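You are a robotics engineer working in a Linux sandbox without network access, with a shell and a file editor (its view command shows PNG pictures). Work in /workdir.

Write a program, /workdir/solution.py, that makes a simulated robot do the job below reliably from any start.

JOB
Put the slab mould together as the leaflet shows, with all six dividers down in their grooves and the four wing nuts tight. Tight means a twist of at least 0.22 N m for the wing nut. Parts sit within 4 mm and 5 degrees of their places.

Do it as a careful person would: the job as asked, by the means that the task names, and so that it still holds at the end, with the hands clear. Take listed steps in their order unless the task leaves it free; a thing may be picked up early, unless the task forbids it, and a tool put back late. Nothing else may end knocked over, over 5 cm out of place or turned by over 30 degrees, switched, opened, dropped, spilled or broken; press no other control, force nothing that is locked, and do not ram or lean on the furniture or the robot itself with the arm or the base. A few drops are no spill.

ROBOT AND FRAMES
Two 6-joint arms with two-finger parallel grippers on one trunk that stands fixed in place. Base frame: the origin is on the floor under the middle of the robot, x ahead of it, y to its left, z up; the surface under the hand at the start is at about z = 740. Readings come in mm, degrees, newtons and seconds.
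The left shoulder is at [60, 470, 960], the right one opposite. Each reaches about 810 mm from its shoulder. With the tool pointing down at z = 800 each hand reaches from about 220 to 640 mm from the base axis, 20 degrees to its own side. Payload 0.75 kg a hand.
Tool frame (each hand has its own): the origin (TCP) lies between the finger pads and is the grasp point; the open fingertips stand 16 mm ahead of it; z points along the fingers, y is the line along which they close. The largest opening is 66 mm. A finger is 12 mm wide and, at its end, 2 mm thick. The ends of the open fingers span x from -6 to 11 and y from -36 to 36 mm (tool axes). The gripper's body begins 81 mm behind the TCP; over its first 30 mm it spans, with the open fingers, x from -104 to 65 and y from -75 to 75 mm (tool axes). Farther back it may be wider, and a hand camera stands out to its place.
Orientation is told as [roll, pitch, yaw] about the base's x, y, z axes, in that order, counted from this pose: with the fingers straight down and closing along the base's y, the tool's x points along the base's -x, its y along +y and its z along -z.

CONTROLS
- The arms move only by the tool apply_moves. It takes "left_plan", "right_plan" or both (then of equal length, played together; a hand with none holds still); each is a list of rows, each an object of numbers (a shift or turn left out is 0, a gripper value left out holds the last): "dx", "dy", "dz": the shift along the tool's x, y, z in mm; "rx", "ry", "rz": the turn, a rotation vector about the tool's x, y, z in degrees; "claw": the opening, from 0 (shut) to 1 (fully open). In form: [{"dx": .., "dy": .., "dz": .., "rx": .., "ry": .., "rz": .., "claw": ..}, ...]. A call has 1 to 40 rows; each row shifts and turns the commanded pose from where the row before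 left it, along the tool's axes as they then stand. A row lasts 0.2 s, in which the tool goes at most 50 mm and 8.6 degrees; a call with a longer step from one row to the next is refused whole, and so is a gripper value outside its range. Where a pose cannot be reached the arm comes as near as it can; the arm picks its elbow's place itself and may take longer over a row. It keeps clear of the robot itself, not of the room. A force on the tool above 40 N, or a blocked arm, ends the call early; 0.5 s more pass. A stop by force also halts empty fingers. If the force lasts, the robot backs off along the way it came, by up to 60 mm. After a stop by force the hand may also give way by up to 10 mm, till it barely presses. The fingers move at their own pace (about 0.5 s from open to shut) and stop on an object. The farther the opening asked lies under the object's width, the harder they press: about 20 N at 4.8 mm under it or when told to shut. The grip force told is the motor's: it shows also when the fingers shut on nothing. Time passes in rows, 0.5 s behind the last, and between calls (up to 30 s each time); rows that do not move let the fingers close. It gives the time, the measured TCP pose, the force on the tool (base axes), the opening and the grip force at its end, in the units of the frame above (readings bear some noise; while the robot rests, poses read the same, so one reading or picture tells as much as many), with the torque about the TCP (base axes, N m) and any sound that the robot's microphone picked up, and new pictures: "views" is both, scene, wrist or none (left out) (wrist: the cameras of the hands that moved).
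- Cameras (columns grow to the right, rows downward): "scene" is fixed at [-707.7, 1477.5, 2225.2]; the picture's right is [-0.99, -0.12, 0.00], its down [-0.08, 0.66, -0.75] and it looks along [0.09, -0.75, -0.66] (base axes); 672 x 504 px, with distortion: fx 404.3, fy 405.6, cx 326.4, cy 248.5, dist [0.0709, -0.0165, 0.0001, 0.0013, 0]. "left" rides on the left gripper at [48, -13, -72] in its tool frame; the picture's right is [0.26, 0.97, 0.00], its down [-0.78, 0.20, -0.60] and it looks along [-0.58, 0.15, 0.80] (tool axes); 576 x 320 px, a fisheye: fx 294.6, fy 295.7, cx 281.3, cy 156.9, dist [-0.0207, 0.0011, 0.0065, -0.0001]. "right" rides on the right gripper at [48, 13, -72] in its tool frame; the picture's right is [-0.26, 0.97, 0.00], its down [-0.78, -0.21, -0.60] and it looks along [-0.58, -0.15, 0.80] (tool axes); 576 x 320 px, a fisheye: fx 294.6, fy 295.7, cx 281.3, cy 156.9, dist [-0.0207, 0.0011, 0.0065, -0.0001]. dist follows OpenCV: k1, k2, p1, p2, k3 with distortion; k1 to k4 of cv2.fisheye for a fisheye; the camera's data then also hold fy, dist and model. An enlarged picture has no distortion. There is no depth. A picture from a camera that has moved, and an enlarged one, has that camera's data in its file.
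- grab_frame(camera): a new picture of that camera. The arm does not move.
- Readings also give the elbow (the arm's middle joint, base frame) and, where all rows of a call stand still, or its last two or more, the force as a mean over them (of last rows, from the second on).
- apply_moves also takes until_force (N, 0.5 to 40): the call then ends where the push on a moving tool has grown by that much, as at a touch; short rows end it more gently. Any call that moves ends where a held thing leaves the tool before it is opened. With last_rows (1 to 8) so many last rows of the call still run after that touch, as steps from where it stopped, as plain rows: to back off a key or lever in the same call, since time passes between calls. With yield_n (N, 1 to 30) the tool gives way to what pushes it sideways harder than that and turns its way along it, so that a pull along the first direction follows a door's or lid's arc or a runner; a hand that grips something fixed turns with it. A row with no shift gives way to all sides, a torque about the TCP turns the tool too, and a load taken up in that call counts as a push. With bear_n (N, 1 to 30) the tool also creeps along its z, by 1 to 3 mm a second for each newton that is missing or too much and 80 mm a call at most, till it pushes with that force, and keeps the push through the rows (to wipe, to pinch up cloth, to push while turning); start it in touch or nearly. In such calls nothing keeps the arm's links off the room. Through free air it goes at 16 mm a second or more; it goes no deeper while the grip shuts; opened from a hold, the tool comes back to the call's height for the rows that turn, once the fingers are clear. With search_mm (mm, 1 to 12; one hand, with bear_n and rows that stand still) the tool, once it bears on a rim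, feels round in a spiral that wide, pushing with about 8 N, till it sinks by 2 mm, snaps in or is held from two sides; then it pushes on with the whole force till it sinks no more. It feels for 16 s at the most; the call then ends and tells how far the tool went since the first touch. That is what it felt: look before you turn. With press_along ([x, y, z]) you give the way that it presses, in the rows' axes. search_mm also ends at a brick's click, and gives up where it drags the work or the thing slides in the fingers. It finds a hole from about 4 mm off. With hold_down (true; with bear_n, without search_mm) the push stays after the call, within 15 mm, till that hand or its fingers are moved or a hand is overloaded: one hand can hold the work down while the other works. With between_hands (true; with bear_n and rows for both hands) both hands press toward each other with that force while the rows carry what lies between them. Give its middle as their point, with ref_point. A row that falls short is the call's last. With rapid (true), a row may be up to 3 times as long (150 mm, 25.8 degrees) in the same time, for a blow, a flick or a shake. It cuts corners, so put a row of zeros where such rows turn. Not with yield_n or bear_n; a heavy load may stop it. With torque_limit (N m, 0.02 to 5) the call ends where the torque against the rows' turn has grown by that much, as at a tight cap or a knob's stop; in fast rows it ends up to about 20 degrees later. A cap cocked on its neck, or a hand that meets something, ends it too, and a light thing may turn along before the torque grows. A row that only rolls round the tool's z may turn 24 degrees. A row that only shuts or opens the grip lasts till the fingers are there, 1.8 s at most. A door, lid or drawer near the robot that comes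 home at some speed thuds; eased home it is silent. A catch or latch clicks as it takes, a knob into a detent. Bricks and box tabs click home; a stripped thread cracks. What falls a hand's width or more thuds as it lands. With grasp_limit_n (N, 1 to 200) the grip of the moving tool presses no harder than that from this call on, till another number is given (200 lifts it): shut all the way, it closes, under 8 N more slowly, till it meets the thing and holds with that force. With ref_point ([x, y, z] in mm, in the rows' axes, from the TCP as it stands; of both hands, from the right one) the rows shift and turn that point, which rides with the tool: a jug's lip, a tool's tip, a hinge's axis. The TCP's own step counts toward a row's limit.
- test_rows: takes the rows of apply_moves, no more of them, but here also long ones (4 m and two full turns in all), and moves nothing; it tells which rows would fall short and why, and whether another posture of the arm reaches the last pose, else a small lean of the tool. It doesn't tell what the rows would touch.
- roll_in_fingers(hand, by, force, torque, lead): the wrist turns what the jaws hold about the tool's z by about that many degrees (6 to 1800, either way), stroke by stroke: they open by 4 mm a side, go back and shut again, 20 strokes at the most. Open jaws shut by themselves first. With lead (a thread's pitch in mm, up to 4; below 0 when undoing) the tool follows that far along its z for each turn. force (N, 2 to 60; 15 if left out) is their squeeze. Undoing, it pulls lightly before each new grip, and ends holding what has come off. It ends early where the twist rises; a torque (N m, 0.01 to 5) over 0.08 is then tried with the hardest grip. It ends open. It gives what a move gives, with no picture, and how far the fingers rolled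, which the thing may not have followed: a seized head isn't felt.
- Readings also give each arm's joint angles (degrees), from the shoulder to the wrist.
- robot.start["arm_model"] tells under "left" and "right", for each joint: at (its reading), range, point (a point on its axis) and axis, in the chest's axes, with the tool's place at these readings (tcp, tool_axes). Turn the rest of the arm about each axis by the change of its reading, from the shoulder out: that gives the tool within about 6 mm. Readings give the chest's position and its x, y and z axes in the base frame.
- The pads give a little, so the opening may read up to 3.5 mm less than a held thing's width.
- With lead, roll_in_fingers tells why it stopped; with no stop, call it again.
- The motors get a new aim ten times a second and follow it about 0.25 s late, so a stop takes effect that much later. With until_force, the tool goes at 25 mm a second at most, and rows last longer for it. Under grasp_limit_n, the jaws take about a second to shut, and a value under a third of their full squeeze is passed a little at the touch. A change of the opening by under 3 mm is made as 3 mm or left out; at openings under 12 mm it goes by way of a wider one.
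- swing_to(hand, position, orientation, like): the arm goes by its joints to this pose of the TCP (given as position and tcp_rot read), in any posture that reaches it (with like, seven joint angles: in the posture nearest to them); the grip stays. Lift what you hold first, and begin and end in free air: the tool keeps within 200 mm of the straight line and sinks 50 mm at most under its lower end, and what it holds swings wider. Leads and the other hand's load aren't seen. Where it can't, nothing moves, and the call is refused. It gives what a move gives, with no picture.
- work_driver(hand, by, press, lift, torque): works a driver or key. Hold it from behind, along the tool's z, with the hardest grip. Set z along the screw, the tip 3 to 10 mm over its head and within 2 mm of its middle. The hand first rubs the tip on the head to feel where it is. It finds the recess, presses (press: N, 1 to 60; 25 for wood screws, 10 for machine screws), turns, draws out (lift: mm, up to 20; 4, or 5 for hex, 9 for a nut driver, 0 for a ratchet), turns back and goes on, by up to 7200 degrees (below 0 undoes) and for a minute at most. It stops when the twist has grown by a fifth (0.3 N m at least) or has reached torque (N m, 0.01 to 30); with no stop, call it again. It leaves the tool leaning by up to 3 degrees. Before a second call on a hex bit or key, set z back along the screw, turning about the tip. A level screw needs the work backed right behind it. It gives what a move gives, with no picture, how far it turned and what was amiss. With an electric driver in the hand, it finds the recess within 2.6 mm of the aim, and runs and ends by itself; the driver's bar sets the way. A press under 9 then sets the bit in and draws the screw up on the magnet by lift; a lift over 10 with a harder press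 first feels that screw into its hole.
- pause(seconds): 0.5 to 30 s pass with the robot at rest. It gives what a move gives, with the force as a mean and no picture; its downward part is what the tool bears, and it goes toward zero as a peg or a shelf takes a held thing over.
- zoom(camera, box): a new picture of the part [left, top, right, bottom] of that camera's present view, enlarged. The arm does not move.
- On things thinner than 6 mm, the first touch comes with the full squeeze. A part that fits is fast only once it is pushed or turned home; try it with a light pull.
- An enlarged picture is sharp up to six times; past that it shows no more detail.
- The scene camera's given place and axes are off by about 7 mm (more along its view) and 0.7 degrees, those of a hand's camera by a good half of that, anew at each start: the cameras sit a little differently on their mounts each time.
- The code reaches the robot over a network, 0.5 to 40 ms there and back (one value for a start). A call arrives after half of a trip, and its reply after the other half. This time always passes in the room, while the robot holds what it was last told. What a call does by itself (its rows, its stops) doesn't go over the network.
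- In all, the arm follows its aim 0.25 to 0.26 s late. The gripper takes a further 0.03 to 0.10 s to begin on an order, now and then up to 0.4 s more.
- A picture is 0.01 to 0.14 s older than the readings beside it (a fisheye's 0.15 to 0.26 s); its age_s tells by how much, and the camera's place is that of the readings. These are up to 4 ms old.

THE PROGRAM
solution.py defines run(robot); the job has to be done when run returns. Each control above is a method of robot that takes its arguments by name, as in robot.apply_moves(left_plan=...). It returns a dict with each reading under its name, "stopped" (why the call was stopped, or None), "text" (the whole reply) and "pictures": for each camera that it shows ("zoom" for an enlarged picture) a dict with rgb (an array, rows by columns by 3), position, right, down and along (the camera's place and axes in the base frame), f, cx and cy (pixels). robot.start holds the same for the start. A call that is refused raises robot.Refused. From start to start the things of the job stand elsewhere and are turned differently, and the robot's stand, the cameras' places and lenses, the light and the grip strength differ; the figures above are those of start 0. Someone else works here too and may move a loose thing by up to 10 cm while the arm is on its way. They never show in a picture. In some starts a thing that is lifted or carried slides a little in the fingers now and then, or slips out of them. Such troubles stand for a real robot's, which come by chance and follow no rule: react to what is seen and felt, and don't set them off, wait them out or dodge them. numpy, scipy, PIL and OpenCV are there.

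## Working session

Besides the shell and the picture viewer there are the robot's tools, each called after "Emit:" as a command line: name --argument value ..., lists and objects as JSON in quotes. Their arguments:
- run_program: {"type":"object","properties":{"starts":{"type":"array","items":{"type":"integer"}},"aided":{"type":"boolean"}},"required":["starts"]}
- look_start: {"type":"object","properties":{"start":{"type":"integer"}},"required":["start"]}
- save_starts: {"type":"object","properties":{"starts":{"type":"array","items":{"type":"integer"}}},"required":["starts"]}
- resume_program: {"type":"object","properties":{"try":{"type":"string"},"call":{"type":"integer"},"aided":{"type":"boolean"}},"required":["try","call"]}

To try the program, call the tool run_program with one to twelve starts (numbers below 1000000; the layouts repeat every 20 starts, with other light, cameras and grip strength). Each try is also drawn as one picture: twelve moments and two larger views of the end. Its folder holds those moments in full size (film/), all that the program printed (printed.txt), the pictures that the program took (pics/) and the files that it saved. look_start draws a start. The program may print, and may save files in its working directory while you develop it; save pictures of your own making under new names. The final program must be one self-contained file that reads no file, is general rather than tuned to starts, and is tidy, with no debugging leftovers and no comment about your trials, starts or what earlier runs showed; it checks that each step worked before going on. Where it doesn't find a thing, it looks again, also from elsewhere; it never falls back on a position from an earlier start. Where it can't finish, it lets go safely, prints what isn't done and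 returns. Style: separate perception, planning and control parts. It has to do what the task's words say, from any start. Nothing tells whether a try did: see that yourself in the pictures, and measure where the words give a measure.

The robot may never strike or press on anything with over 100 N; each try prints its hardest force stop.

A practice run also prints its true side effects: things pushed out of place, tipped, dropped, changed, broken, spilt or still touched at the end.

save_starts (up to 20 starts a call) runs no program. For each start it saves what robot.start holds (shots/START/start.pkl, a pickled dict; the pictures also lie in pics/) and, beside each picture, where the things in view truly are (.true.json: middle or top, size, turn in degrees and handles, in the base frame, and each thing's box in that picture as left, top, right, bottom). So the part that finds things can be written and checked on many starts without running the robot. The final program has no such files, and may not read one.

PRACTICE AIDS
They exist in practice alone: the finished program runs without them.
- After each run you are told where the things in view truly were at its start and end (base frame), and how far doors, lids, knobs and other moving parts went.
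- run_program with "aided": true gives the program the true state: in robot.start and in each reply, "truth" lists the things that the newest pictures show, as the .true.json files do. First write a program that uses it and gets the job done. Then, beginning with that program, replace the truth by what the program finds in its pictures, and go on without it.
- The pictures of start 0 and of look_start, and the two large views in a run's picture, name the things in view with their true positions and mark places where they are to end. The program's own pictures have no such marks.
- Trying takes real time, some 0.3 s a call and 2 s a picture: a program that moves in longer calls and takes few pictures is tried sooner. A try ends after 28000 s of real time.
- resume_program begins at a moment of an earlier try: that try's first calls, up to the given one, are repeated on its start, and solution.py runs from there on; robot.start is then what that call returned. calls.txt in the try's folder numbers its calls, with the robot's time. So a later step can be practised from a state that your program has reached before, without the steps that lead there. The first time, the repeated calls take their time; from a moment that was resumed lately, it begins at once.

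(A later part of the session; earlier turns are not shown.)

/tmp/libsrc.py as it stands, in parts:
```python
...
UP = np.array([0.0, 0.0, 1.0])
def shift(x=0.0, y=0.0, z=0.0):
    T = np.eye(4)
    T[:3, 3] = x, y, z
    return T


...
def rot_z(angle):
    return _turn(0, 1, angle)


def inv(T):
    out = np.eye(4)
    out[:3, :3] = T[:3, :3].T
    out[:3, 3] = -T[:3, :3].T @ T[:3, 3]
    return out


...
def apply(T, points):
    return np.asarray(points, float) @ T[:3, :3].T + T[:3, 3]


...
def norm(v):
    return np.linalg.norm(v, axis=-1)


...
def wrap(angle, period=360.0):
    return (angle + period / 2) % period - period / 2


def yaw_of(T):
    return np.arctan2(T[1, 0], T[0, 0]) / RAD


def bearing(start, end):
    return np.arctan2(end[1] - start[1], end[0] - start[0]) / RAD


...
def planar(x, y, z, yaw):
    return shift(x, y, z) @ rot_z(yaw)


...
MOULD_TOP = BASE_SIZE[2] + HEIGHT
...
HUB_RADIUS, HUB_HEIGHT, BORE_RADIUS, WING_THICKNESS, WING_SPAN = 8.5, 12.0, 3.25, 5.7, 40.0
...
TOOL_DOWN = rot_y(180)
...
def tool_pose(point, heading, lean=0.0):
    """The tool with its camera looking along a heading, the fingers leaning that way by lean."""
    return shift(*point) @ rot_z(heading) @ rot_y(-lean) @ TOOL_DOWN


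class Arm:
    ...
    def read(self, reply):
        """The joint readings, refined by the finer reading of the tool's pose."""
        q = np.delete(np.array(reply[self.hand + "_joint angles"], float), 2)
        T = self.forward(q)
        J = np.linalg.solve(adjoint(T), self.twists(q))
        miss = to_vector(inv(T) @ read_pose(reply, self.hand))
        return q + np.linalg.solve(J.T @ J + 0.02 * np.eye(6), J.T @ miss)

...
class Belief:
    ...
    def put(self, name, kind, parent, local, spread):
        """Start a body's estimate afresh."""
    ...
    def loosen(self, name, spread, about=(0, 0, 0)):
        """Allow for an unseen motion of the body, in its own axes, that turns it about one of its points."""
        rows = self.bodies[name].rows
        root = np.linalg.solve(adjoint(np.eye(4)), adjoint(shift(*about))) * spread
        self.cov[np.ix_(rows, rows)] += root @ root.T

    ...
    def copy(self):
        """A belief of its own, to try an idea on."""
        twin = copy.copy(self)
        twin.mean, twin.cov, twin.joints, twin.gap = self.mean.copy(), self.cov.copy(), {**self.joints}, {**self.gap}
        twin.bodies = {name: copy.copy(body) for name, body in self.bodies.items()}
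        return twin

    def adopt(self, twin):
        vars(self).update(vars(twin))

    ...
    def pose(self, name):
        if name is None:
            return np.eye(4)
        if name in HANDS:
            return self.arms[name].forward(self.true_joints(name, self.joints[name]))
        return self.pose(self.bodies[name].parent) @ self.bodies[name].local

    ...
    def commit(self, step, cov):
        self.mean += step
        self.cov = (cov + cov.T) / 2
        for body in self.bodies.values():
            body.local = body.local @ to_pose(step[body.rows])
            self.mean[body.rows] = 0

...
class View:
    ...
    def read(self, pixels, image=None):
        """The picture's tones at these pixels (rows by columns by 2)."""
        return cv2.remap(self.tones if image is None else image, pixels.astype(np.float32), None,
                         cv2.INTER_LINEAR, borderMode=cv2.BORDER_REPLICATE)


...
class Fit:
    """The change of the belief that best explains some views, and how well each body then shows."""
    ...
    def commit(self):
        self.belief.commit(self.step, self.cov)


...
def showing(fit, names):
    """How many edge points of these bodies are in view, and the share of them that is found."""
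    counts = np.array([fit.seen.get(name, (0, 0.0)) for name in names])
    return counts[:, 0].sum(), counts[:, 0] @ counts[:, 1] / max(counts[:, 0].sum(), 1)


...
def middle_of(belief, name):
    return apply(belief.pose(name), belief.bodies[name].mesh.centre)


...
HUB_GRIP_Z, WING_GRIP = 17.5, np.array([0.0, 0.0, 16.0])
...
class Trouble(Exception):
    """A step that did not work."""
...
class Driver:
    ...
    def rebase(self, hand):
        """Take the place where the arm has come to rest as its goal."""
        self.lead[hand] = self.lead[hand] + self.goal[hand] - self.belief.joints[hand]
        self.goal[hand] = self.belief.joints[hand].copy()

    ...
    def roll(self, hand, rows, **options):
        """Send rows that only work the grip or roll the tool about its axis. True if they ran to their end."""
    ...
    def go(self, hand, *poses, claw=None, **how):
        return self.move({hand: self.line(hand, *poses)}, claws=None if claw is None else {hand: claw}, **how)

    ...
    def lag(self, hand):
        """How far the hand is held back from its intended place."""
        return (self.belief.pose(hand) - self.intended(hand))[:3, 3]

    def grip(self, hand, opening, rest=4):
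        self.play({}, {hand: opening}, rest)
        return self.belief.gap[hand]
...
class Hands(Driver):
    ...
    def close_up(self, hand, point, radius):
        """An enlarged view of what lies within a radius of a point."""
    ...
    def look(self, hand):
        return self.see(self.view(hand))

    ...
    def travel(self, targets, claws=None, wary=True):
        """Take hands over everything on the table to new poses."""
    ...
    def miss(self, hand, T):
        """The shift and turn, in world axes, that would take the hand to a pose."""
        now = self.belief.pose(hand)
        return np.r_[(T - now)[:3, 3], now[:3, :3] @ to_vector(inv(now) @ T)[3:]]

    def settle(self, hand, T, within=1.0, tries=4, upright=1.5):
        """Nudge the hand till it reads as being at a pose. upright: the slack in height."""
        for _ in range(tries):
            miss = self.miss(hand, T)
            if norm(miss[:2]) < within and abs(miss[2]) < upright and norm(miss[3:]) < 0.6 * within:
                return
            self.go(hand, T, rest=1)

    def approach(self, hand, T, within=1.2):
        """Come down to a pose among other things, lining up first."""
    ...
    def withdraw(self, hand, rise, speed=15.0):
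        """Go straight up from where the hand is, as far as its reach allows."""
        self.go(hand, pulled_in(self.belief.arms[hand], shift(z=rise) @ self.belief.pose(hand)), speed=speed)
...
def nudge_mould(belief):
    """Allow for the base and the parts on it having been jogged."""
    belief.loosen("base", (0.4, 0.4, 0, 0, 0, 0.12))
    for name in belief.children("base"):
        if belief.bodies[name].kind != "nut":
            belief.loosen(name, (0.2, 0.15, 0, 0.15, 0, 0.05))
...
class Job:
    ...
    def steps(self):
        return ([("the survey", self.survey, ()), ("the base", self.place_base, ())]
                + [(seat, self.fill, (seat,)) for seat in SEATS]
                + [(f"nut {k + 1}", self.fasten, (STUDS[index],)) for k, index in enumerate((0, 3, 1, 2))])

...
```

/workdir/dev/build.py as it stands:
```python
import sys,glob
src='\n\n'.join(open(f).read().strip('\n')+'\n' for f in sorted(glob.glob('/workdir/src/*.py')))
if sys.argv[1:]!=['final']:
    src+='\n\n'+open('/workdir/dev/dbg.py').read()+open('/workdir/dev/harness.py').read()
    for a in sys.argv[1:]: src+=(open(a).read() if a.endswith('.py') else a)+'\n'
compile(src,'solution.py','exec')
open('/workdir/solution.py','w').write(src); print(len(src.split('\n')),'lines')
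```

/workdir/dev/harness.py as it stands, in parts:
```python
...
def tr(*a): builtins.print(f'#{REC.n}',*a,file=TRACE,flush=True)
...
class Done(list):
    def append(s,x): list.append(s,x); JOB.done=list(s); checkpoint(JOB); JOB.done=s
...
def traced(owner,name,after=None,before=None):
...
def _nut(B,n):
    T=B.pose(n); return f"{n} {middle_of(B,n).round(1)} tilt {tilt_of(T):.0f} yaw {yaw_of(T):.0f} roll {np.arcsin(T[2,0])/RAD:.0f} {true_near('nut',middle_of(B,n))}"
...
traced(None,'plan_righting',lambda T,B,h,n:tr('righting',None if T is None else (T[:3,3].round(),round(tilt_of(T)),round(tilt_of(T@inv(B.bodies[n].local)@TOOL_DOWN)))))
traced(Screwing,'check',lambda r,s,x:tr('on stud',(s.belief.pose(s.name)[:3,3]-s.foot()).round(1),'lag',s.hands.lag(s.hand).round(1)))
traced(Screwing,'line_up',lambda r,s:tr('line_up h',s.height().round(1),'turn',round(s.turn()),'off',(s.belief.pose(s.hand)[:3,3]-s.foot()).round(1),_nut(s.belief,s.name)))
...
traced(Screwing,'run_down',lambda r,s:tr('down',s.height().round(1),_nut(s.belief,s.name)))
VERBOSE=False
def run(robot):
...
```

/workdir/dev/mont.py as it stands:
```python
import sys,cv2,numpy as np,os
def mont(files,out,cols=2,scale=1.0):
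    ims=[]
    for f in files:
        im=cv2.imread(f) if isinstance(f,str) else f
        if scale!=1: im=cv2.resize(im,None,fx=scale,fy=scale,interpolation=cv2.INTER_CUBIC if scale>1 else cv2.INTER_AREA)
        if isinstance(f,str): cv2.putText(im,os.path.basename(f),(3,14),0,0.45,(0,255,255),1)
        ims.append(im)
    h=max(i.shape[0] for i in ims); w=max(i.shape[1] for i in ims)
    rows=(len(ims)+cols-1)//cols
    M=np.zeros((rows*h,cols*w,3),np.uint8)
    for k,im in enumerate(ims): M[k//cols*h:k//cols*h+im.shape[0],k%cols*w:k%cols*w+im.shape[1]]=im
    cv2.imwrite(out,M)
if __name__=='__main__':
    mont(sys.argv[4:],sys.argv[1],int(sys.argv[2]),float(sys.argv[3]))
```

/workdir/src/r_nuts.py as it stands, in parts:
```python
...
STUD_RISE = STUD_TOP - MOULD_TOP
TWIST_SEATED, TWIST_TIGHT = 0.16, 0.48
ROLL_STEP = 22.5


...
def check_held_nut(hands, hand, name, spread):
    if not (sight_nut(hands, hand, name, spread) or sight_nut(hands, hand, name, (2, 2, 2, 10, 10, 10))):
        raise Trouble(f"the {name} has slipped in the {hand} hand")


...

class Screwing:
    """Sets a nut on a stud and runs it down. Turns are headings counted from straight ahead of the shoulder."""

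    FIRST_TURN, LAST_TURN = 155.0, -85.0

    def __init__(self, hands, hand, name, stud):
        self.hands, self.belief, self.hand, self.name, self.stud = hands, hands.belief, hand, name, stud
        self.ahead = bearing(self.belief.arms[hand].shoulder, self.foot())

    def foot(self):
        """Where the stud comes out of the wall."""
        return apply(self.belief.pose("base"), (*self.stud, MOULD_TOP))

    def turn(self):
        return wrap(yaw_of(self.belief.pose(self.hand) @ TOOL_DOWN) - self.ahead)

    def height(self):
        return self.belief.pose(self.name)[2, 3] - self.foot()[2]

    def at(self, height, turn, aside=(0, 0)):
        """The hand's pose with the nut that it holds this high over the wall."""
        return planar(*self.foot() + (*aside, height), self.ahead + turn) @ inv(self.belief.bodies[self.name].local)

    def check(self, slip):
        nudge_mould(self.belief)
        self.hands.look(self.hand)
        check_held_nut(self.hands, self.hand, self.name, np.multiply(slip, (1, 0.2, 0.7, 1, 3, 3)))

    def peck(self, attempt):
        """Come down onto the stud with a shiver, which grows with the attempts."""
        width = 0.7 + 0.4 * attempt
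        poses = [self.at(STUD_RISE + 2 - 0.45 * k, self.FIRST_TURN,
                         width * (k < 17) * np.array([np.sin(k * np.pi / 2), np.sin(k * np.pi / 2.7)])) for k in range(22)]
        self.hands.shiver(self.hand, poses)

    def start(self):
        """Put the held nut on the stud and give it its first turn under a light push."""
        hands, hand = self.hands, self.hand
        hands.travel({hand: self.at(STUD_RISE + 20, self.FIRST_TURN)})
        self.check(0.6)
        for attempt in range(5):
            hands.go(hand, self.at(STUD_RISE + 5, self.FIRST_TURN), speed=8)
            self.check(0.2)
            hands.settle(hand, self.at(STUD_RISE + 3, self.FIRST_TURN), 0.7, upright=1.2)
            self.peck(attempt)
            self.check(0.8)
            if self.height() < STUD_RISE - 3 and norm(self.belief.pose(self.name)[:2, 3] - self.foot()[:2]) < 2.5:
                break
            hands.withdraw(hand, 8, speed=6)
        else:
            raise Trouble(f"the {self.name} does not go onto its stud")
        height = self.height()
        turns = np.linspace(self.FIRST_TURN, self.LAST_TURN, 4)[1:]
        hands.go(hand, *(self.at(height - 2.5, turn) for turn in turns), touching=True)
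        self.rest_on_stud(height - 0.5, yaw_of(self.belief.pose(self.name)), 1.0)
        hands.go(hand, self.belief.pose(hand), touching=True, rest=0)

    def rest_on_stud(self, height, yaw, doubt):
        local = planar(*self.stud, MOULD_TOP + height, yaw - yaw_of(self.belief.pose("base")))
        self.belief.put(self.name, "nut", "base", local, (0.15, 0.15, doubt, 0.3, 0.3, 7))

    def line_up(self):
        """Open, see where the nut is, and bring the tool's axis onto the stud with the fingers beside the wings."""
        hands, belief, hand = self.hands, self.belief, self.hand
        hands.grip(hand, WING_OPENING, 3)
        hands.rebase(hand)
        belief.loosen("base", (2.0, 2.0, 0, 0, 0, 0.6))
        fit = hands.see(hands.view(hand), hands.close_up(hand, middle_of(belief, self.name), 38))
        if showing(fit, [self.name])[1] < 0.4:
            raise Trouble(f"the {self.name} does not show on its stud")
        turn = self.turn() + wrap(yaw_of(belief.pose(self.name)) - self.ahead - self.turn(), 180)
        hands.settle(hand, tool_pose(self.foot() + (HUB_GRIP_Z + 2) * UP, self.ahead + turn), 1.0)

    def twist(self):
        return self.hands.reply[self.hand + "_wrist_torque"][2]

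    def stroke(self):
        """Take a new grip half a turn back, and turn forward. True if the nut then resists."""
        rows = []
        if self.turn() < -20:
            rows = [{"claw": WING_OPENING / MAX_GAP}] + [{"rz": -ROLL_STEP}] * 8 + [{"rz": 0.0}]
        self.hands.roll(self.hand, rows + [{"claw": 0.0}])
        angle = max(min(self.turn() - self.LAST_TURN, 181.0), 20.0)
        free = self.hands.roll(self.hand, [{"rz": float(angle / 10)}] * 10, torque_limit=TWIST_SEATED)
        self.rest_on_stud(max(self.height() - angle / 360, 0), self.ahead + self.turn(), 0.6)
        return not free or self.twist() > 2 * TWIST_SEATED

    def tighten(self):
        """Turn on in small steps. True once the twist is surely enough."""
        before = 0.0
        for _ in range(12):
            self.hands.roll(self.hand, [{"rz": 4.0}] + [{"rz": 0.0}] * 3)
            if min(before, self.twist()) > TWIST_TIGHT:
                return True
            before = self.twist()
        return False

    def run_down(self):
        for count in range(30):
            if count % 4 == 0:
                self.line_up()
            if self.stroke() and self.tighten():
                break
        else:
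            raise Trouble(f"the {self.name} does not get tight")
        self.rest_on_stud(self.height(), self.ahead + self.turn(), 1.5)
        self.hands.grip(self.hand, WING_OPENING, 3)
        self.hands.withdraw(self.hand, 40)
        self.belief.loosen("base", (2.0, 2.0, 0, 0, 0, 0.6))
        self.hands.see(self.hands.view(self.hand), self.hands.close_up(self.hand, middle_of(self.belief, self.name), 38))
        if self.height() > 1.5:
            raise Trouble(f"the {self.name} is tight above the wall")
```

```bash
cd /workdir; grep -v "   fit" runs/020_start0/trace.txt | cut -c1-220 | head -70; cat dev/logs.py; cat dev/lib.py
```

```text
#454 spot [354. 270. 758.] nut #0 [355.7 270.3 762. ] tilt 0 yaw 3 roll -0 true-est [-4.7 -3.3  0. ] yaw 3.0 tilt 0
#455 spot [352. 318. 758.] nut #1 [353.3 317.3 762. ] tilt 0 yaw 3 roll 0 true-est [-5.3 -3.3  0. ] yaw 3.0 tilt 0
#456 spot [296. 314. 758.] nut #2 [296.2 314.2 762. ] tilt 0 yaw 3 roll 0 true-est [-4.2 -3.2  0. ] yaw 3.0 tilt 0
#457 spot [268. 248. 758.] nut #3 [274.3 244.8 754.4] tilt 89 yaw -9 roll 22 true-est [-4.3 -1.8  3.6] yaw -9.0 tilt 90
#457 == take left nut #0 hub askew 0 lean 0
#460 sight True nut #0 [356.  270.6 762. ] tilt 0 yaw 3 roll -0 true-est [-5.  -3.6  0. ] yaw 3.0 tilt 0 in tool [ 2.   0.7 50.4] gap 38.1
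#463 sight True nut #0 [355.7 270.5 761.9] tilt 0 yaw 3 roll -0 true-est [-4.7 -3.5  0.1] yaw 3.0 tilt 0 in tool [-0.  -0.9  3.6] gap 37.8
#467 sight True nut #0 [356.4 270.5 791. ] tilt 1 yaw 4 roll -1 true-est [-5.4 -3.5  0. ] yaw 3.0 tilt 0 in tool [1.2 0.3 5.2] gap 16.1
#471 sight True nut #0 [265.2   9.7 850.8] tilt 0 yaw -90 roll 0 true-est [-4.2 -2.7 -0.8] yaw -90.0 tilt 1 in tool [1.4 0.2 5. ] gap 16.1
#480 spot [272.   8. 820.] nut #0 [272.7   7.8 819.9] tilt 0 yaw 90 roll -0 true-est [-5.7 -2.8  0.1] yaw -90.0 tilt 0
#480 == take right nut #0 hub askew 0 lean 0
#484 sight True nut #0 [271.8   7.8 820.1] tilt 0 yaw 90 roll 0 true-est [-4.8 -2.8 -0.1] yaw -90.0 tilt 0 in tool [-1.9 -6.7 42.1] gap 38.1
#492 sight True nut #0 [271.8   7.8 820.3] tilt 0 yaw 90 roll 0 true-est [-4.8 -2.8 -0.3] yaw -90.0 tilt 0 in tool [ 1.  -1.   5.4] gap 38.1
#498 sight True nut #0 [270.9   7.1 849.2] tilt 1 yaw 90 roll -1 true-est [-4.9 -3.1 -0.2] yaw -90.0 tilt 0 in tool [ 0.9 -0.   5.3] gap 16.1
#501 sight True nut #0 [ 464.5 -108.9  854.2] tilt 1 yaw -164 roll -1 true-est [-4.5 -3.1 -0.2] yaw 16.0 tilt 0 in tool [ 0.9 -0.   5.2] gap 16.1
#501 on stud [ 2.4  0.4 34.3] lag [0. 0. 0.]
#504 sight True nut #0 [ 461.3 -107.5  836.8] tilt 0 yaw -163 roll 0 true-est [-4.3 -3.5  0.2] yaw 17.0 tilt 1 in tool [ 0.9 -0.   5.2] gap 16.1
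#504 on stud [-0.9  1.5 16.9] lag [0. 0. 0.]
#510 sight True nut #0 [ 464.1 -106.7  832.3] tilt 1 yaw -163 roll -1 true-est [-4.1 -3.3 -0.3] yaw 17.0 tilt 0 in tool [ 1.  -0.   5.1] gap 16.1
#510 on stud [ 2.   2.4 12.4] lag [1.7 2.1 7.8]
#514 sight True nut #0 [ 462.6 -109.1  837.9] tilt 0 yaw -163 roll -0 true-est [-3.6 -2.9  0.1] yaw 17.0 tilt 1 in tool [ 0.9 -0.   5.2] gap 16.1
#514 on stud [ 0.5 -0.1 18. ] lag [0. 0. 0.]
#521 sight True nut #0 [ 465.5 -107.7  832.2] tilt 0 yaw -163 roll -0 true-est [-4.5 -3.3 -0.2] yaw 17.0 tilt 0 in tool [ 1.  -0.   5.1] gap 16.1
#521 on stud [ 3.4  1.3 12.3] lag [3.2 0.9 7.5]
#525 sight True nut #0 [ 461.5 -108.4  837.6] tilt 0 yaw -163 roll -0 true-est [-3.5 -2.6 -0.6] yaw 17.0 tilt 1 in tool [ 1.  -0.   5.1] gap 16.1
#525 on stud [-0.4  0.5 17.7] lag [0. 0. 0.]
#531 sight True nut #0 [ 462.4 -109.1  826.2] tilt 1 yaw -162 roll -1 true-est [-4.4 -2.9 -0.2] yaw 18.0 tilt 0 in tool [0.9 0.1 5.1] gap 16.1
#531 on stud [ 0.1 -0.3  6.3] lag [0.5 0.  2. ]
#537 line_up h 5.8 turn -83 off [ 0.4 -0.6 19.5] nut #0 [ 462.6 -108.7  825.7] tilt 0 yaw -41 roll -0 true-est [-4.6 -3.3 -0.7] yaw 139.0 tilt 0
#539 stroke False 0.12 -82 gap 16.1 [-1.4  1.  18.7]
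#541 stroke False 0.13 -83 gap 14.9 [-2.   2.6 17.7]
#543 stroke False 0.09 -84 gap 14.9 [-0.9  1.3 17.2]
#545 stroke False 0.09 -84 gap 14.9 [-0.4  0.9 16.8]
#550 line_up h 4.1 turn -63 off [-0.5  0.4 19.4] nut #0 [ 462.8 -108.   824. ] tilt 0 yaw -21 roll -0 true-est [-3.8 -4.  -1. ] yaw 159.0 tilt 0
#552 stroke False 0.08 -63 gap 16.1 [-0.6  1.1 21.5]
#554 stroke False 0.12 -63 gap 16.1 [-0.1  1.  21.1]
#556 stroke False 0.06 -65 gap 16.1 [ 0.3  1.6 21. ]
#558 stroke False 0.08 -66 gap 15.8 [ 1.2  1.5 20.7]
#563 line_up h 1.9 turn -60 off [ 0.5  0.8 20.6] nut #0 [ 464.6 -106.8  821.8] tilt 0 yaw -19 roll 0 true-est [-3.6 -4.2 -0.8] yaw 161.0 tilt 0
#565 stroke False 0.09 -60 gap 16.1 [-2.2  0.5 20.2]
#567 stroke False 0.08 -61 gap 16.1 [-1.1  0.9 19.9]
#569 !! apply_moves: ['stopped in row 10 (right hand): the torque grew by the amount asked; the commanded pose is now the measured one']
#569 stroke True -0.11 -60 gap 15.2 [-0.3  0.5 19.6]
#575 tighten True 0.55 -82 gap 15.5 [-0.1  0.2 19.6]
#579 down 1.2 nut #0 [ 465.1 -106.2  821.1] tilt 0 yaw -38 roll 0 true-est [-4.1 -3.8 -1.1] yaw -12.0 tilt 0
#579 CHECKPOINT  ['nut 1'] t 852.2
#579 == take left nut #1 hub askew 0 lean 0
#582 sight True nut #1 [352.6 317.6 762.3] tilt 0 yaw 3 roll -0 true-est [-4.6 -3.6 -0.3] yaw 3.0 tilt 0 in tool [-0.9 -2.  45.6] gap 38.1
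#586 sight True nut #1 [352.2 317.3 762.3] tilt 0 yaw 3 roll -0 true-est [-4.2 -3.3 -0.3] yaw 3.0 tilt 0 in tool [ 1.3 -1.3  5. ] gap 38.1
#591 sight True nut #1 [352.9 316.3 792.2] tilt 0 yaw 3 roll -0 true-est [-3.9 -3.3 -0.2] yaw 3.0 tilt 0 in tool [0.3 0.2 6.4] gap 16.1
#594 sight True nut #1 [270.6 169.9 853. ] tilt 1 yaw 100 roll 1 true-est [-3.6 -2.9 -1. ] yaw 100.0 tilt 1 in tool [0.5 0.2 6.2] gap 16.1
#594 on stud [-3.3  0.5 33.1] lag [0. 0. 0.]
#597 sight True nut #1 [275.4 169.7 836.7] tilt 0 yaw 101 roll -0 true-est [-4.4 -2.7 -0.7] yaw 100.0 tilt 0 in tool [0.5 0.2 6.2] gap 16.1
#597 on stud [ 1.2  0.4 16.8] lag [0. 0. 0.]
#604 sight True nut #1 [273.5 168.6 827.2] tilt 0 yaw 103 roll -0 true-est [-3.5 -1.6 -1.2] yaw 103.0 tilt 0 in tool [0.  0.1 5.9] gap 16.1
#604 on stud [-0.4 -0.3  7.3] lag [-0.2 -0.9  2.2]
#611 line_up h 6.2 turn -84 off [-0.   0.2 18.7] nut #1 [273.  168.2 826.1] tilt 0 yaw -138 roll -0 true-est [-3.  -1.2 -1.1] yaw -139.0 tilt 0
#613 stroke False 0.17 -84 gap 16.1 [-0.1  1.5 16.6]
#615 !! apply_moves: ['stopped in row 3 (left hand): the held thing left the tool; the commanded pose is now the measured one']
#615 stroke True 0.09 51 gap 0.0 [-2.   2.6 15.8]
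#627 tighten False 0.14 4 gap 0.0 [-2.7  4.8 15.4]
#629 stroke False 0.14 -85 gap 0.0 [-1.9  3.5 15.6]
#631 stroke False 0.08 -84 gap 0.0 [-2.   1.3 16.7]
#634 PRINT Traceback (most recent call last):
  File "solution.py", line 2602, in run
    globals().get('experiment',Job.work)(JOB)
    ~~~~~~~~~~~~~~~~~~~~~~~~~~~~~~~~~~~~^^^^^
  File "solution.py", line 2458, in work
    step(*arguments)
    ~~~~^^^^^^^^^^^^
import sys; sys.path.insert(0,'/workdir/dev')
from lib import *
def load(run):
    log=pickle.load(open(glob.glob(f'/workdir/runs/{run}*/log.pkl')[0],'rb'))
    return log
def unpack(rep):
    rep=dict(rep); rep['pictures']={k:{**p,'rgb':cv2.imdecode(p['rgb'],1)} for k,p in rep['pictures'].items()}; return rep
def aims(log):
    st=log[0][2]; arms={h:Arm(st,h) for h in HANDS}; aim={h:read_pose(st,h) for h in HANDS}
    for n,(name,kw,rep) in enumerate(log):
        if isinstance(rep,str): continue
        if name=='swing_to':
            h=kw['hand']; aim[h]=read_pose({h+'_position':kw['position'],h+'_tcp_rot':kw['orientation']},h)
        if name=='apply_moves':
            for h in HANDS:
                if h+'_plan' in kw:
                    tr=[]
                    for r in kw[h+'_plan']:
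                        aim[h]=aim[h]@to_pose([r.get(k,0) for k in ROW_KEYS]); tr.append(arms[h].inverse(aim[h]))
                    yield n,h,arms[h],tr,arms[h].read(rep),rep
                    if rep['stopped']: aim[h]=read_pose(rep,h)
def survey(s):
    log=pickle.load(open(f'/workdir/runs/{"012" if s<10 else "013"}_start{s}/log.pkl','rb'))
    th={}
    for n,kw,r in log:
        for t in r.get('truth',[]): th[(t['name'],tuple(t['centre']))]=t
    return unpack(log[0][2]),[(kw['camera'],{**log[i-1][2],**unpack(r)}) for i,(n,kw,r) in enumerate(log) if n=='grab_frame'],list(th.values())
def snaps(s):
    st,P,th=survey(s); out=[]
    for (B,rgb,h),(h,r) in zip(pickle.load(open(f'/tmp/snap{s}.pkl','rb')),P):
        for b in B.bodies.values(): b.mesh=MESHES.get(b.kind)
        out.append((B,View(r['pictures'][h],h)))
    return out,th
import glob,os,pickle,sys,time
def source(upto='z'):
    return ''.join(open(f).read() for f in sorted(glob.glob('/workdir/src/*.py')) if os.path.basename(f)[0]<=upto)
open('/tmp/libsrc.py','w').write(source())
exec(compile(source(),'/tmp/libsrc.py','exec'))
exec(open('/workdir/dev/dbg.py').read())
from mont import mont
def load_belief(d):
    B=Belief.__new__(Belief); vars(B).update(copy.deepcopy(d))
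    def mk(c,v): o=c.__new__(c); vars(o).update(v); return o
    B.bodies={n:mk(Body,{**v,'mesh':MESHES.get(v['kind'])}) for n,v in B.bodies.items()}; B.arms={h:mk(Arm,v) for h,v in B.arms.items()}
    return B
def load_view(v):
    o=View.__new__(View); vars(o).update(v); return o
```

```bash
cd /workdir; cp -r src /workdir/src_bak1; python3 - <<'EOF'
s=open('src/r_nuts.py').read()
i=s.index('class Screwing:')
new='''class Screwing:
    """Sets a nut on a stud and runs it down. Turns are headings counted from straight ahead of the shoulder."""

    FIRST_TURN, LAST_TURN = 155.0, -85.0

    def __init__(self, hands, hand, name, stud):
        self.hands, self.belief, self.hand, self.name, self.stud = hands, hands.belief, hand, name, stud
        self.ahead = bearing(self.belief.arms[hand].shoulder, self.foot())

    def foot(self):
        """Where the stud comes out of the wall."""
        return apply(self.belief.pose("base"), (*self.stud, MOULD_TOP))

    def turn(self):
        return wrap(yaw_of(self.belief.pose(self.hand) @ TOOL_DOWN) - self.ahead)

    def offset(self):
        """Where the nut is, counted from its place on the wall."""
        return self.belief.pose(self.name)[:3, 3] - self.foot()

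    def at(self, height, turn, aside=(0, 0)):
        """The hand's pose with the nut that it holds this high over the wall."""
        return planar(*self.foot() + (*aside, height), self.ahead + turn) @ inv(self.belief.bodies[self.name].local)

    def check(self, slip):
        nudge_mould(self.belief)
        self.hands.look(self.hand)
        check_held_nut(self.hands, self.hand, self.name, np.multiply(slip, (1, 0.2, 0.7, 1, 3, 3)))

    def feel(self, width):
        """Rub the nut lightly on the stud's end, steering by the readings, till it sinks."""
        aside, height = np.zeros(2), STUD_RISE + 2.5
        for _ in range(6):
            poses = []
            for k in range(12):
                height = max(height - 0.5, STUD_RISE - 5)
                shiver = width * (k < 11) * np.array([np.sin(k * np.pi / 2), np.sin(k * np.pi / 2.7)])
                poses.append(self.at(height, self.FIRST_TURN, aside + shiver))
            self.hands.shiver(self.hand, poses)
            if self.offset()[2] < STUD_RISE - 2.5:
                self.hands.go(self.hand, self.at(STUD_RISE - 8, self.FIRST_TURN), speed=2, touching=True)
                return
            if self.offset()[2] < STUD_RISE + 1.5:
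                aside = np.clip(aside - 0.8 * self.offset()[:2], -5, 5)

    def start(self):
        """Put the held nut on the stud and give it its first turn under a light push."""
        hands, hand = self.hands, self.hand
        hands.travel({hand: self.at(STUD_RISE + 20, self.FIRST_TURN)})
        self.check(0.6)
        for attempt in range(5):
            hands.go(hand, self.at(STUD_RISE + 5, self.FIRST_TURN), speed=8)
            self.check(0.2)
            hands.settle(hand, self.at(STUD_RISE + 3, self.FIRST_TURN), 0.7, upright=1.2)
            self.feel(1.0 + 0.4 * attempt)
            self.check(0.8)
            if self.offset()[2] < STUD_RISE - 3 and norm(self.offset()[:2]) < 2.5:
                break
            hands.withdraw(hand, STUD_RISE + 8 - self.offset()[2], speed=6)
        else:
            raise Trouble(f"the {self.name} does not go onto its stud")
        height = self.offset()[2]
        turns = np.linspace(self.FIRST_TURN, self.LAST_TURN, 4)[1:]
        hands.go(hand, *(self.at(height - 2.5, turn) for turn in turns), touching=True)
        self.rest_on_stud(height - 0.5, 1.0)
        hands.go(hand, self.belief.pose(hand), touching=True, rest=0)

    def rest_on_stud(self, height, doubt):
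        """Enter the nut as sitting on the stud, its wings across the fingers."""
        local = planar(*self.stud, MOULD_TOP + height, self.ahead + self.turn() - yaw_of(self.belief.pose("base")))
        self.belief.put(self.name, "nut", "base", local, (0.15, 0.15, doubt, 0.3, 0.3, 7))

    def sight(self):
        """Measure the mould, and how the nut stands on its stud."""
        hands, belief, fits = self.hands, self.belief, []
        belief.loosen("base", (2.0, 2.0, 0, 0, 0, 0.6))
        hands.look(self.hand)
        view = hands.close_up(self.hand, middle_of(belief, self.name), 38)
        for turn in (0, 20, -20, 45, -45, 70, -70, 90):
            twin = belief.copy()
            twin.bodies[self.name].local = twin.bodies[self.name].local @ rot_z(turn)
            fits.append(Fit(twin, [view]))
            if showing(fits[-1], [self.name])[1] > 0.65:
                break
        fit = max(fits, key=lambda fit: showing(fit, [self.name])[1])
        if showing(fit, [self.name])[1] < 0.4:
            raise Trouble(f"the {self.name} does not show on its stud")
        fit.commit()
        belief.adopt(fit.belief)

    def poised(self, turn):
        """The hand's pose for a grip on the hub, with the fingertips well clear of the wall."""
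        rise = max(self.offset()[2] + HUB_GRIP_Z, LOWEST_GRIP)
        return tool_pose(self.foot() + rise * UP, self.ahead + turn)

    def wing_turn(self):
        """The turn, far back, at which the fingers stand beside the wings."""
        return wrap(yaw_of(self.belief.pose(self.name)) - self.ahead - 50, 180) + 50

    def regrip(self, looking):
        """Open, line up over the stud, go back and shut on the hub again. True if it is held."""
        hands, hand = self.hands, self.hand
        hands.grip(hand, SWING_OPENING, 2)
        hands.rebase(hand)
        if looking or norm(hands.miss(hand, self.poised(self.turn()))[:2]) > 2.5:
            self.sight()
        hands.settle(hand, self.poised(self.turn()), 1.3, upright=1.3)
        angle = self.wing_turn() - self.turn()
        hands.roll(hand, [{"rz": float(-angle / 10)}] * 10 + [{"rz": 0.0}, {"claw": 0.0}])
        return -3.5 < self.belief.gap[hand] - 2 * HUB_RADIUS < 1.0

    def twist(self):
        return self.hands.reply[self.hand + "_wrist_torque"][2]

    def stroke(self):
        """Turn forward as far as the wrist goes. True if the nut resists."""
        angle = self.turn() - self.LAST_TURN
        free = self.hands.roll(self.hand, [{"rz": float(angle / 10)}] * 10, torque_limit=TWIST_SEATED)
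        self.rest_on_stud(max(self.offset()[2] - angle / 360, 0), 0.6)
        return not free or self.twist() > 2 * TWIST_SEATED

    def tighten(self):
        """Turn on in small steps. True once the twist is surely enough."""
        twists = [0.0]
        while len(twists) < 13 and min(twists[-2:]) < TWIST_TIGHT:
            self.hands.roll(self.hand, [{"rz": 4.0}] + [{"rz": 0.0}] * 3)
            twists.append(self.twist())
        self.rest_on_stud(self.offset()[2], 1.0)
        return min(twists[-2:]) >= TWIST_TIGHT and self.belief.gap[self.hand] > HUB_HEIGHT

    def run_down(self):
        """Turn the nut that sits on the stud till it is tight on the wall."""
        hands, hand, misses = self.hands, self.hand, 0
        if norm(hands.miss(hand, self.poised(0))[:3]) > 15:
            hands.travel({hand: shift(z=45) @ self.poised(0)}, {hand: SWING_OPENING})
            self.sight()
            hands.approach(hand, self.poised(0))
        for count in range(36):
            if not self.regrip(count % 4 == 0 or misses > 0):
                misses += 1
                if misses > 3:
                    raise Trouble(f"the {hand} hand does not get hold of the {self.name}")
                continue
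            misses = 0
            if self.stroke() and self.tighten():
                break
        else:
            raise Trouble(f"the {self.name} does not get tight")
        hands.grip(hand, SWING_OPENING, 2)
        hands.withdraw(hand, 30)
        self.sight()
        if self.offset()[2] > 2.5:
            raise Trouble(f"the {self.name} is tight above the wall")
'''
s=s[:i]+new
s=s.replace('ROLL_STEP = 22.5\n','SWING_OPENING, LOWEST_GRIP = 62.0, 21.5\n')
open('src/r_nuts.py','w').write(s)
s=open('dev/harness.py').read()
i=s.index("traced(Screwing,'check'"); j=s.index('VERBOSE=False')
s=s[:i]+'''def _off(s): return (s.belief.pose(s.hand)[:3,3]-s.foot()).round(1)
traced(Screwing,'check',lambda r,s,x:tr('on stud',s.offset().round(1),'lag',s.hands.lag(s.hand).round(1)))
traced(Hands,'shiver',lambda r,H,h,p:tr('shiver lag',H.lag(h).round(1)) if VERBOSE else 0)
traced(Screwing,'sight',lambda r,s:tr('sight h',s.offset()[2].round(1),'turn',round(s.turn()),'off',_off(s),_nut(s.belief,s.name)))
traced(Screwing,'regrip',lambda r,s,l:tr('regrip',r,round(s.turn()),'gap',s.belief.gap[s.hand],_off(s)) if not r or VERBOSE else 0)
traced(Screwing,'stroke',lambda r,s:tr('stroke',r,s.twist(),round(s.turn()),'gap',s.belief.gap[s.hand],_off(s)) if r or VERBOSE else 0)
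traced(Screwing,'tighten',lambda r,s:tr('tighten',r,s.twist(),round(s.turn()),'gap',s.belief.gap[s.hand],_off(s)))
traced(Screwing,'run_down',lambda r,s:tr('down',s.offset().round(1),_nut(s.belief,s.name)))
'''+s[j:]
open('dev/harness.py','w').write(s)
EOF
python3 dev/build.py 'RESUME="020_start0/ck579.pkl"' 'VERBOSE=True'
```

```text
2652 lines
```

```bash
cd /workdir; python3 - <<'EOF'
s=open('src/r_nuts.py').read()
s=s.replace('''        angle = self.wing_turn() - self.turn()
        hands.roll(hand, [{"rz": float(-angle / 10)}] * 10 + [{"rz": 0.0}, {"claw": 0.0}])
''','''        hands.roll(hand, roll_rows(self.turn() - self.wing_turn(), 23) + [{"rz": 0.0}, {"claw": 0.0}])
''')
s=s.replace('''self.hands.roll(self.hand, [{"rz": float(angle / 10)}] * 10, torque_limit=TWIST_SEATED)''','''self.hands.roll(self.hand, roll_rows(angle, 19), torque_limit=TWIST_SEATED)''')
s=s.replace('''class Screwing:''','''def roll_rows(angle, step):
    count = int(abs(angle) / step) + 1
    return [{"rz": float(angle / count)}] * count


class Screwing:''')
open('src/r_nuts.py','w').write(s)
EOF
python3 dev/build.py 'RESUME="020_start0/ck579.pkl"' 'VERBOSE=True'
```

```text
2656 lines
```

Emit:
resume_program --try "020_start0" --call 579 --aided true

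```text
start 0: the program ran to its end; ended at 1185 s after 192 calls; force stops 0; side effects: none; picture: runs/022_start0/film.png
truly, at the start (base frame, mm): slab mould base middle [455.0, 31.0, 780.0], turned -86.0 degrees; mould side middle [412.0, 411.0, 775.0], turned 3.0 degrees; mould end middle [471.0, 318.0, 775.0], turned 3.0 degrees; long divider middle [379.0, -191.0, 775.0], turned 5.0 degrees; mould side middle [414.0, 361.0, 775.0], turned 3.0 degrees; mould end middle [474.0, 274.0, 775.0], turned 3.0 degrees; long divider middle [382.0, -230.0, 775.0], turned 5.0 degrees; short divider middle [385.0, -270.0, 775.0], turned 5.0 degrees; short divider middle [389.0, -310.0, 775.0], turned 5.0 degrees; short divider middle [392.0, -350.0, 775.0], turned 5.0 degrees; short divider middle [396.0, -390.0, 775.0], turned 5.0 degrees; wing nut middle [348.0, 314.0, 762.0], turned 3.0 degrees; wing nut middle [351.0, 267.0, 762.0], turned 3.0 degrees; wing nut middle [292.0, 311.0, 762.0], turned 3.0 degrees; wing nut middle [273.0, 242.0, 758.0], turned -9.0 degrees; divider holder middle [387.0, -290.0, 752.0], turned -85.0 degrees
truly, at the end (base frame, mm): slab mould base middle [361.0, 29.0, 780.0], turned -89.0 degrees; mould side middle [266.0, 27.0, 783.0], turned -89.0 degrees; mould end middle [360.0, 149.0, 783.0], turned -179.0 degrees; long divider middle [391.0, 29.0, 783.0], turned -89.0 degrees; mould side middle [457.0, 31.0, 783.0], turned 91.0 degrees; mould end middle [363.0, -90.0, 783.0], turned 1.0 degrees; long divider middle [333.0, 28.0, 783.0], turned -89.0 degrees; short divider middle [362.0, -40.0, 783.0], turned -179.0 degrees; short divider middle [362.0, 7.0, 783.0], turned -179.0 degrees; short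 divider middle [362.0, 52.0, 783.0], turned -179.0 degrees; short divider middle [361.0, 97.0, 783.0], turned -179.0 degrees; wing nut middle [263.0, 166.0, 820.0], turned 70.0 degrees; wing nut middle [459.0, -108.0, 820.0], turned -11.0 degrees; wing nut middle [269.0, -112.0, 820.0], turned 8.0 degrees; wing nut middle [270.0, 243.0, 758.0], turned -9.0 degrees; divider holder middle [387.0, -290.0, 752.0], turned -85.0 degrees
Traceback (most recent call last):
  File "solution.py", line 2650, in run
    globals().get('experiment',Job.work)(JOB)
    ~~~~~~~~~~~~~~~~~~~~~~~~~~~~~~~~~~~~^^^^^
  File "solution.py", line 2503, in work
    step(*arguments)
    ~~~~^^^^^^^^^^^^
  File "solution.py", line 2489, in fasten
    name = self.fetch_nut(hand)
  File "solution.py", line 2468, in fetch_nut
    raise Trouble("no nut can be reached")
<run_path>.Trouble: no nut can be reached

uns/022_start0 calls 771 pics 49 real 517 cpu 13 done 15
```

```bash
cd /workdir; grep -v "   fit" runs/022_start0/trace.txt | cut -c1-200 | head -130
```

```text
#579 == take left nut #1 hub askew 0 lean 0
#582 sight True nut #1 [352.5 317.6 762.2] tilt 0 yaw 3 roll -0 true-est [-4.5 -3.6 -0.2] yaw 3.0 tilt 0 in tool [ 0.  -1.8 45.4] gap 38.1
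#585 sight True nut #1 [352.1 317.4 762.2] tilt 0 yaw 3 roll -0 true-est [-4.1 -3.4 -0.2] yaw 3.0 tilt 0 in tool [0.6 0.4 5.9] gap 38.1
#588 sight True nut #1 [351.6 319.3 792. ] tilt 1 yaw 4 roll -1 true-est [-3.6 -3.3  0. ] yaw 3.0 tilt 0 in tool [0.  0.2 5.3] gap 16.1
#591 sight True nut #1 [271.4 169.  853.1] tilt 0 yaw 100 roll 0 true-est [-3.4 -3.  -1.1] yaw 100.0 tilt 0 in tool [0.2 0.2 5.1] gap 16.1
#591 on stud [-2.6 -0.4 33.2] lag [0. 0. 0.]
#594 sight True nut #1 [273.9 170.4 836.9] tilt 0 yaw 101 roll 0 true-est [-3.9 -2.4 -0.9] yaw 101.0 tilt 1 in tool [0.1 0.2 5.1] gap 16.1
#594 on stud [-0.1  1.4 17. ] lag [0. 0. 0.]
#596 shiver lag [-0.3 -0.5  0.8]
#599 sight True nut #1 [273.6 168.9 827.1] tilt 1 yaw 102 roll -1 true-est [-3.6 -1.9 -1.1] yaw 102.0 tilt 0 in tool [-0.1  0.1  4.9] gap 16.1
#599 on stud [-0.7 -0.3  7.2] lag [-0.2 -0.3  3.1]
#604 sight h 6.2 turn -88 off [ 0.   0.1 23.6] nut #1 [273.5 168.6 826.1] tilt 0 yaw -138 roll -0 true-est [-3.5 -1.6 -1.1] yaw -139.0 tilt 0
#607 regrip True 96 gap 15.2 [-2.7 -1.5 22.5]
#608 stroke False 0.13 -84 gap 14.9 [-0.7  2.6 22.4]
#611 sight h 5.7 turn -85 off [ 2.5  3.3 22.5] nut #1 [269.7 167.8 825.6] tilt 0 yaw -134 roll -0 true-est [-4.7 -1.8 -0.6] yaw 46.0 tilt 0
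#614 regrip True 101 gap 16.1 [ 0.2  0.1 23.7]
#615 stroke False 0.13 -83 gap 16.1 [ 0.6  1.  23. ]
#619 regrip True 96 gap 16.1 [-0.8 -0.1 23.1]
#620 stroke False 0.1 -83 gap 16.1 [-0.8  0.7 22.6]
#623 regrip True 96 gap 16.1 [ 1.2  0.7 21.7]
#624 stroke False 0.19 -84 gap 16.1 [-2.5 -2.3 21.2]
#627 sight h 4.1 turn -85 off [ 3.7  0.7 21. ] nut #1 [269.  166.8 824. ] tilt 0 yaw -137 roll 0 true-est [-5.  -1.8 -1. ] yaw -137.0 tilt 0
#629 regrip True 97 gap 15.2 [-2.8 -0.9 23.6]
#630 stroke False 0.15 -83 gap 14.6 [ 1.6  3.5 23.1]
#633 sight h 3.7 turn -84 off [-1.5  1.1 23.5] nut #1 [267.2 166.7 823.6] tilt 0 yaw -130 roll 0 true-est [-5.2 -2.7 -0.6] yaw 49.0 tilt 0
#635 regrip True 104 gap 16.1 [ 1.6 -0.  21. ]
#636 stroke False 0.08 -84 gap 16.1 [ 1.6 -0.2 20.1]
#639 sight h 3.2 turn -85 off [ 1.1 -0.9 20.2] nut #1 [268.2 166.4 823. ] tilt 0 yaw -138 roll 0 true-est [-5.2 -2.4 -1. ] yaw -139.0 tilt 0
#641 regrip True 96 gap 16.1 [ 0.2  0.7 21.6]
#642 stroke False 0.09 -84 gap 16.1 [-0.2  1.  21.3]
#644 regrip True 96 gap 16.1 [-0.3  1.5 22.1]
#645 stroke False 0.09 -84 gap 16.1 [-1.2  1.  21.8]
#648 sight h 2.2 turn -85 off [-0.6  0.4 21.7] nut #1 [267.2 167.3 822.1] tilt 0 yaw -137 roll 0 true-est [-5.2 -3.3 -1.1] yaw -138.0 tilt 0
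#649 regrip True 97 gap 16.1 [-0.4  0.2 22. ]
#650 stroke False 0.05 -84 gap 16.1 [ 0.1  0.8 21.7]
#652 regrip True 95 gap 16.1 [ 0.3  1.2 22.2]
#653 stroke False 0.09 -84 gap 16.1 [-0.2  0.8 21.9]
#655 regrip True 96 gap 16.1 [-0.2  1.  22.3]
#656 !! apply_moves: ['stopped in row 10 (left hand): the torque grew by the amount asked; the commanded pose is now the measured one']
#656 stroke True -0.28 -61 gap 15.2 [ 0.7  1.9 22.5]
#664 tighten True 0.64 -90 gap 17.1 [-0.8  1.3 22.2]
#668 sight h 1.0 turn -94 off [ 5.2 -5.2 59.2] nut #1 [266.9 168.2 820.9] tilt 0 yaw -110 roll 0 true-est [-3.9 -2.2 -0.9] yaw 70.0 tilt 0
#668 down [-0.3  0.3  1. ] nut #1 [266.9 168.2 820.9] tilt 0 yaw -110 roll 0 true-est [-3.9 -2.2 -0.9] yaw 70.0 tilt 0
#668 CHECKPOINT  ['nut 2'] t 1001.8
#668 == take left nut #2 hub askew 0 lean 0
#671 sight True nut #2 [295.2 314.6 762.1] tilt 0 yaw 3 roll -0 true-est [-3.2 -3.6 -0.1] yaw 3.0 tilt 0 in tool [-3.7  2.2 50.7] gap 38.4
#675 sight True nut #2 [294.9 314.5 762.1] tilt 0 yaw 3 roll -0 true-est [-2.9 -3.5 -0.1] yaw 3.0 tilt 0 in tool [-0.3 -1.2  4.6] gap 38.4
#679 sight True nut #2 [296.4 312.2 794.5] tilt 0 yaw 3 roll -0 true-est [-3.4 -3.2 -0.5] yaw 3.0 tilt 0 in tool [1.7 0.3 6.1] gap 16.1
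#682 sight True nut #2 [278.2  32.5 843.2] tilt 2 yaw -88 roll -1 true-est [-5.2 -2.5 -1.2] yaw -88.0 tilt 1 in tool [1.9 0.2 5.8] gap 16.1
#689 spot [271.  28. 821.] nut #2 [270.6  28.7 819.9] tilt 0 yaw 92 roll -0 true-est [-5.6 -2.7  0.1] yaw -89.0 tilt 0
#689 == take right nut #2 hub askew 0 lean 0
#694 sight True nut #2 [270.5  29.3 820.3] tilt 0 yaw 92 roll 0 true-est [-5.5 -3.3 -0.3] yaw -89.0 tilt 0 in tool [-3.3  1.3 51.8] gap 37.5
#697 sight True nut #2 [270.5  28.4 820.6] tilt 0 yaw 92 roll 0 true-est [-5.5 -2.4 -0.6] yaw -89.0 tilt 0 in tool [2.6 0.1 6.6] gap 37.5
#704 sight True nut #2 [270.3  30.5 851.4] tilt 0 yaw 91 roll -0 true-est [-5.3 -2.5 -0.4] yaw -89.0 tilt 0 in tool [ 0.3 -0.   4.8] gap 16.1
#707 sight True nut #2 [ 279.  -105.4  859.2] tilt 2 yaw -146 roll -2 true-est [-4.  -2.6 -0.2] yaw 34.0 tilt 1 in tool [ 0.4 -0.1  4.6] gap 16.1
#707 on stud [ 6.2  4.2 39.4] lag [0. 0. 0.]
#710 sight True nut #2 [ 272.  -108.5  836.6] tilt 0 yaw -146 roll -0 true-est [-4.  -3.5 -0.6] yaw 34.0 tilt 1 in tool [ 0.4 -0.1  4.7] gap 16.1
#710 on stud [-1.3  0.7 16.7] lag [0. 0. 0.]
#714 shiver lag [-0.5  0.5 -1.3]
#717 sight True nut #2 [ 272.8 -108.7  826.9] tilt 1 yaw -145 roll -1 true-est [-3.8 -3.3 -0.9] yaw 35.0 tilt 0 in tool [0.3 0.  4.5] gap 16.1
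#717 on stud [-0.   0.1  7. ] lag [-0.4  0.6  3.3]
#722 sight h 6.1 turn -86 off [ 0.   0.4 23.1] nut #2 [ 272.7 -108.6  825.9] tilt 0 yaw -23 roll -0 true-est [-3.7 -3.4 -0.9] yaw 157.0 tilt 0
#724 regrip True 97 gap 16.1 [ 0.4 -0.  22.4]
#725 stroke False 0.09 -84 gap 16.1 [-1.3  1.1 22.1]
#727 regrip True 96 gap 16.1 [ 0.2  0.5 22.2]
#728 stroke False 0.13 -85 gap 16.1 [-0.4  0.9 21.7]
#730 regrip True 95 gap 16.1 [ 1.5 -0.4 21.7]
#731 stroke False 0.09 -84 gap 16.1 [-1.8  1.3 21.3]
#733 regrip True 96 gap 16.1 [ 0.5  0.4 21.8]
#734 stroke False 0.03 -85 gap 16.1 [-0.6  0.8 20.9]
#737 sight h 4.1 turn -85 off [-0.7  0.2 21.2] nut #2 [ 272.7 -108.3  824. ] tilt 0 yaw -23 roll -0 true-est [-3.7 -3.7 -1. ] yaw 157.0 tilt 0
#738 regrip True 98 gap 16.1 [-0.2  0.3 21.2]
#739 stroke False 0.01 -84 gap 16.1 [-1.   0.5 20.9]
#741 regrip True 95 gap 16.1 [ 0.1  0.1 21.2]
#742 stroke False 0.06 -84 gap 16.1 [-1.4  0.3 20.8]
#744 regrip True 96 gap 16.1 [-0.3  0.4 21.1]
#745 stroke False 0.09 -84 gap 16.1 [-0.8  0.4 20.8]
#747 regrip True 96 gap 16.1 [-0.1  0.3 21. ]
#748 stroke False 0.08 -84 gap 16.1 [-0.8  0.5 20.7]
#751 sight h 2.1 turn -84 off [-0.6  0.4 20.6] nut #2 [ 272.7 -108.5  822. ] tilt 0 yaw -23 roll 0 true-est [-3.7 -3.5 -1. ] yaw 157.0 tilt 0
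#752 regrip True 98 gap 16.1 [-0.2  0.1 20.5]
#753 stroke False 0.07 -85 gap 16.1 [-1.4  0.6 20.3]
#755 regrip True 95 gap 16.1 [-0.1 -0.3 20.5]
#756 stroke False 0.1 -84 gap 16.1 [-1.3  0.1 20. ]
#761 regrip True 96 gap 16.1 [ 1.4 -1.1 20.3]
#762 !! apply_moves: ['stopped in row 10 (right hand): the torque grew by the amount asked; the commanded pose is now the measured one']
#762 stroke True -0.23 -62 gap 15.2 [-1.  -0.  19.7]
#767 tighten True 0.5 -80 gap 15.8 [-0.6 -0.5 19.7]
#771 sight h 0.8 turn -83 off [-4.2  1.3 47.5] nut #2 [ 272.6 -108.7  820.7] tilt 0 yaw 2 roll 0 true-est [-3.6 -3.3 -0.7] yaw 8.0 tilt 0
#771 down [-0.  -0.1  0.8] nut #2 [ 272.6 -108.7  820.7] tilt 0 yaw 2 roll 0 true-est [-3.6 -3.3 -0.7] yaw 8.0 tilt 0
#771 CHECKPOINT  ['nut 3'] t 1184.6
#771 PRINT Traceback (most recent call last):
  File "solution.py", line 2650, in run
    globals().get('experiment',Job.work)(JOB)
    ~~~~~~~~~~~~~~~~~~~~~~~~~~~~~~~~~~~~^^^^^
  File "solution.py", line 2503, in work
    step(*arguments)
    ~~~~^^^^^^^^^^^^
  File "solution.py", line 2489, in fasten
    name = self.fetch_nut(hand)
  File "solution.py", line 2468, in fetch_nut
    raise Trouble("no nut can be reached")
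<run_path>.Trouble: no nut can be reached
```

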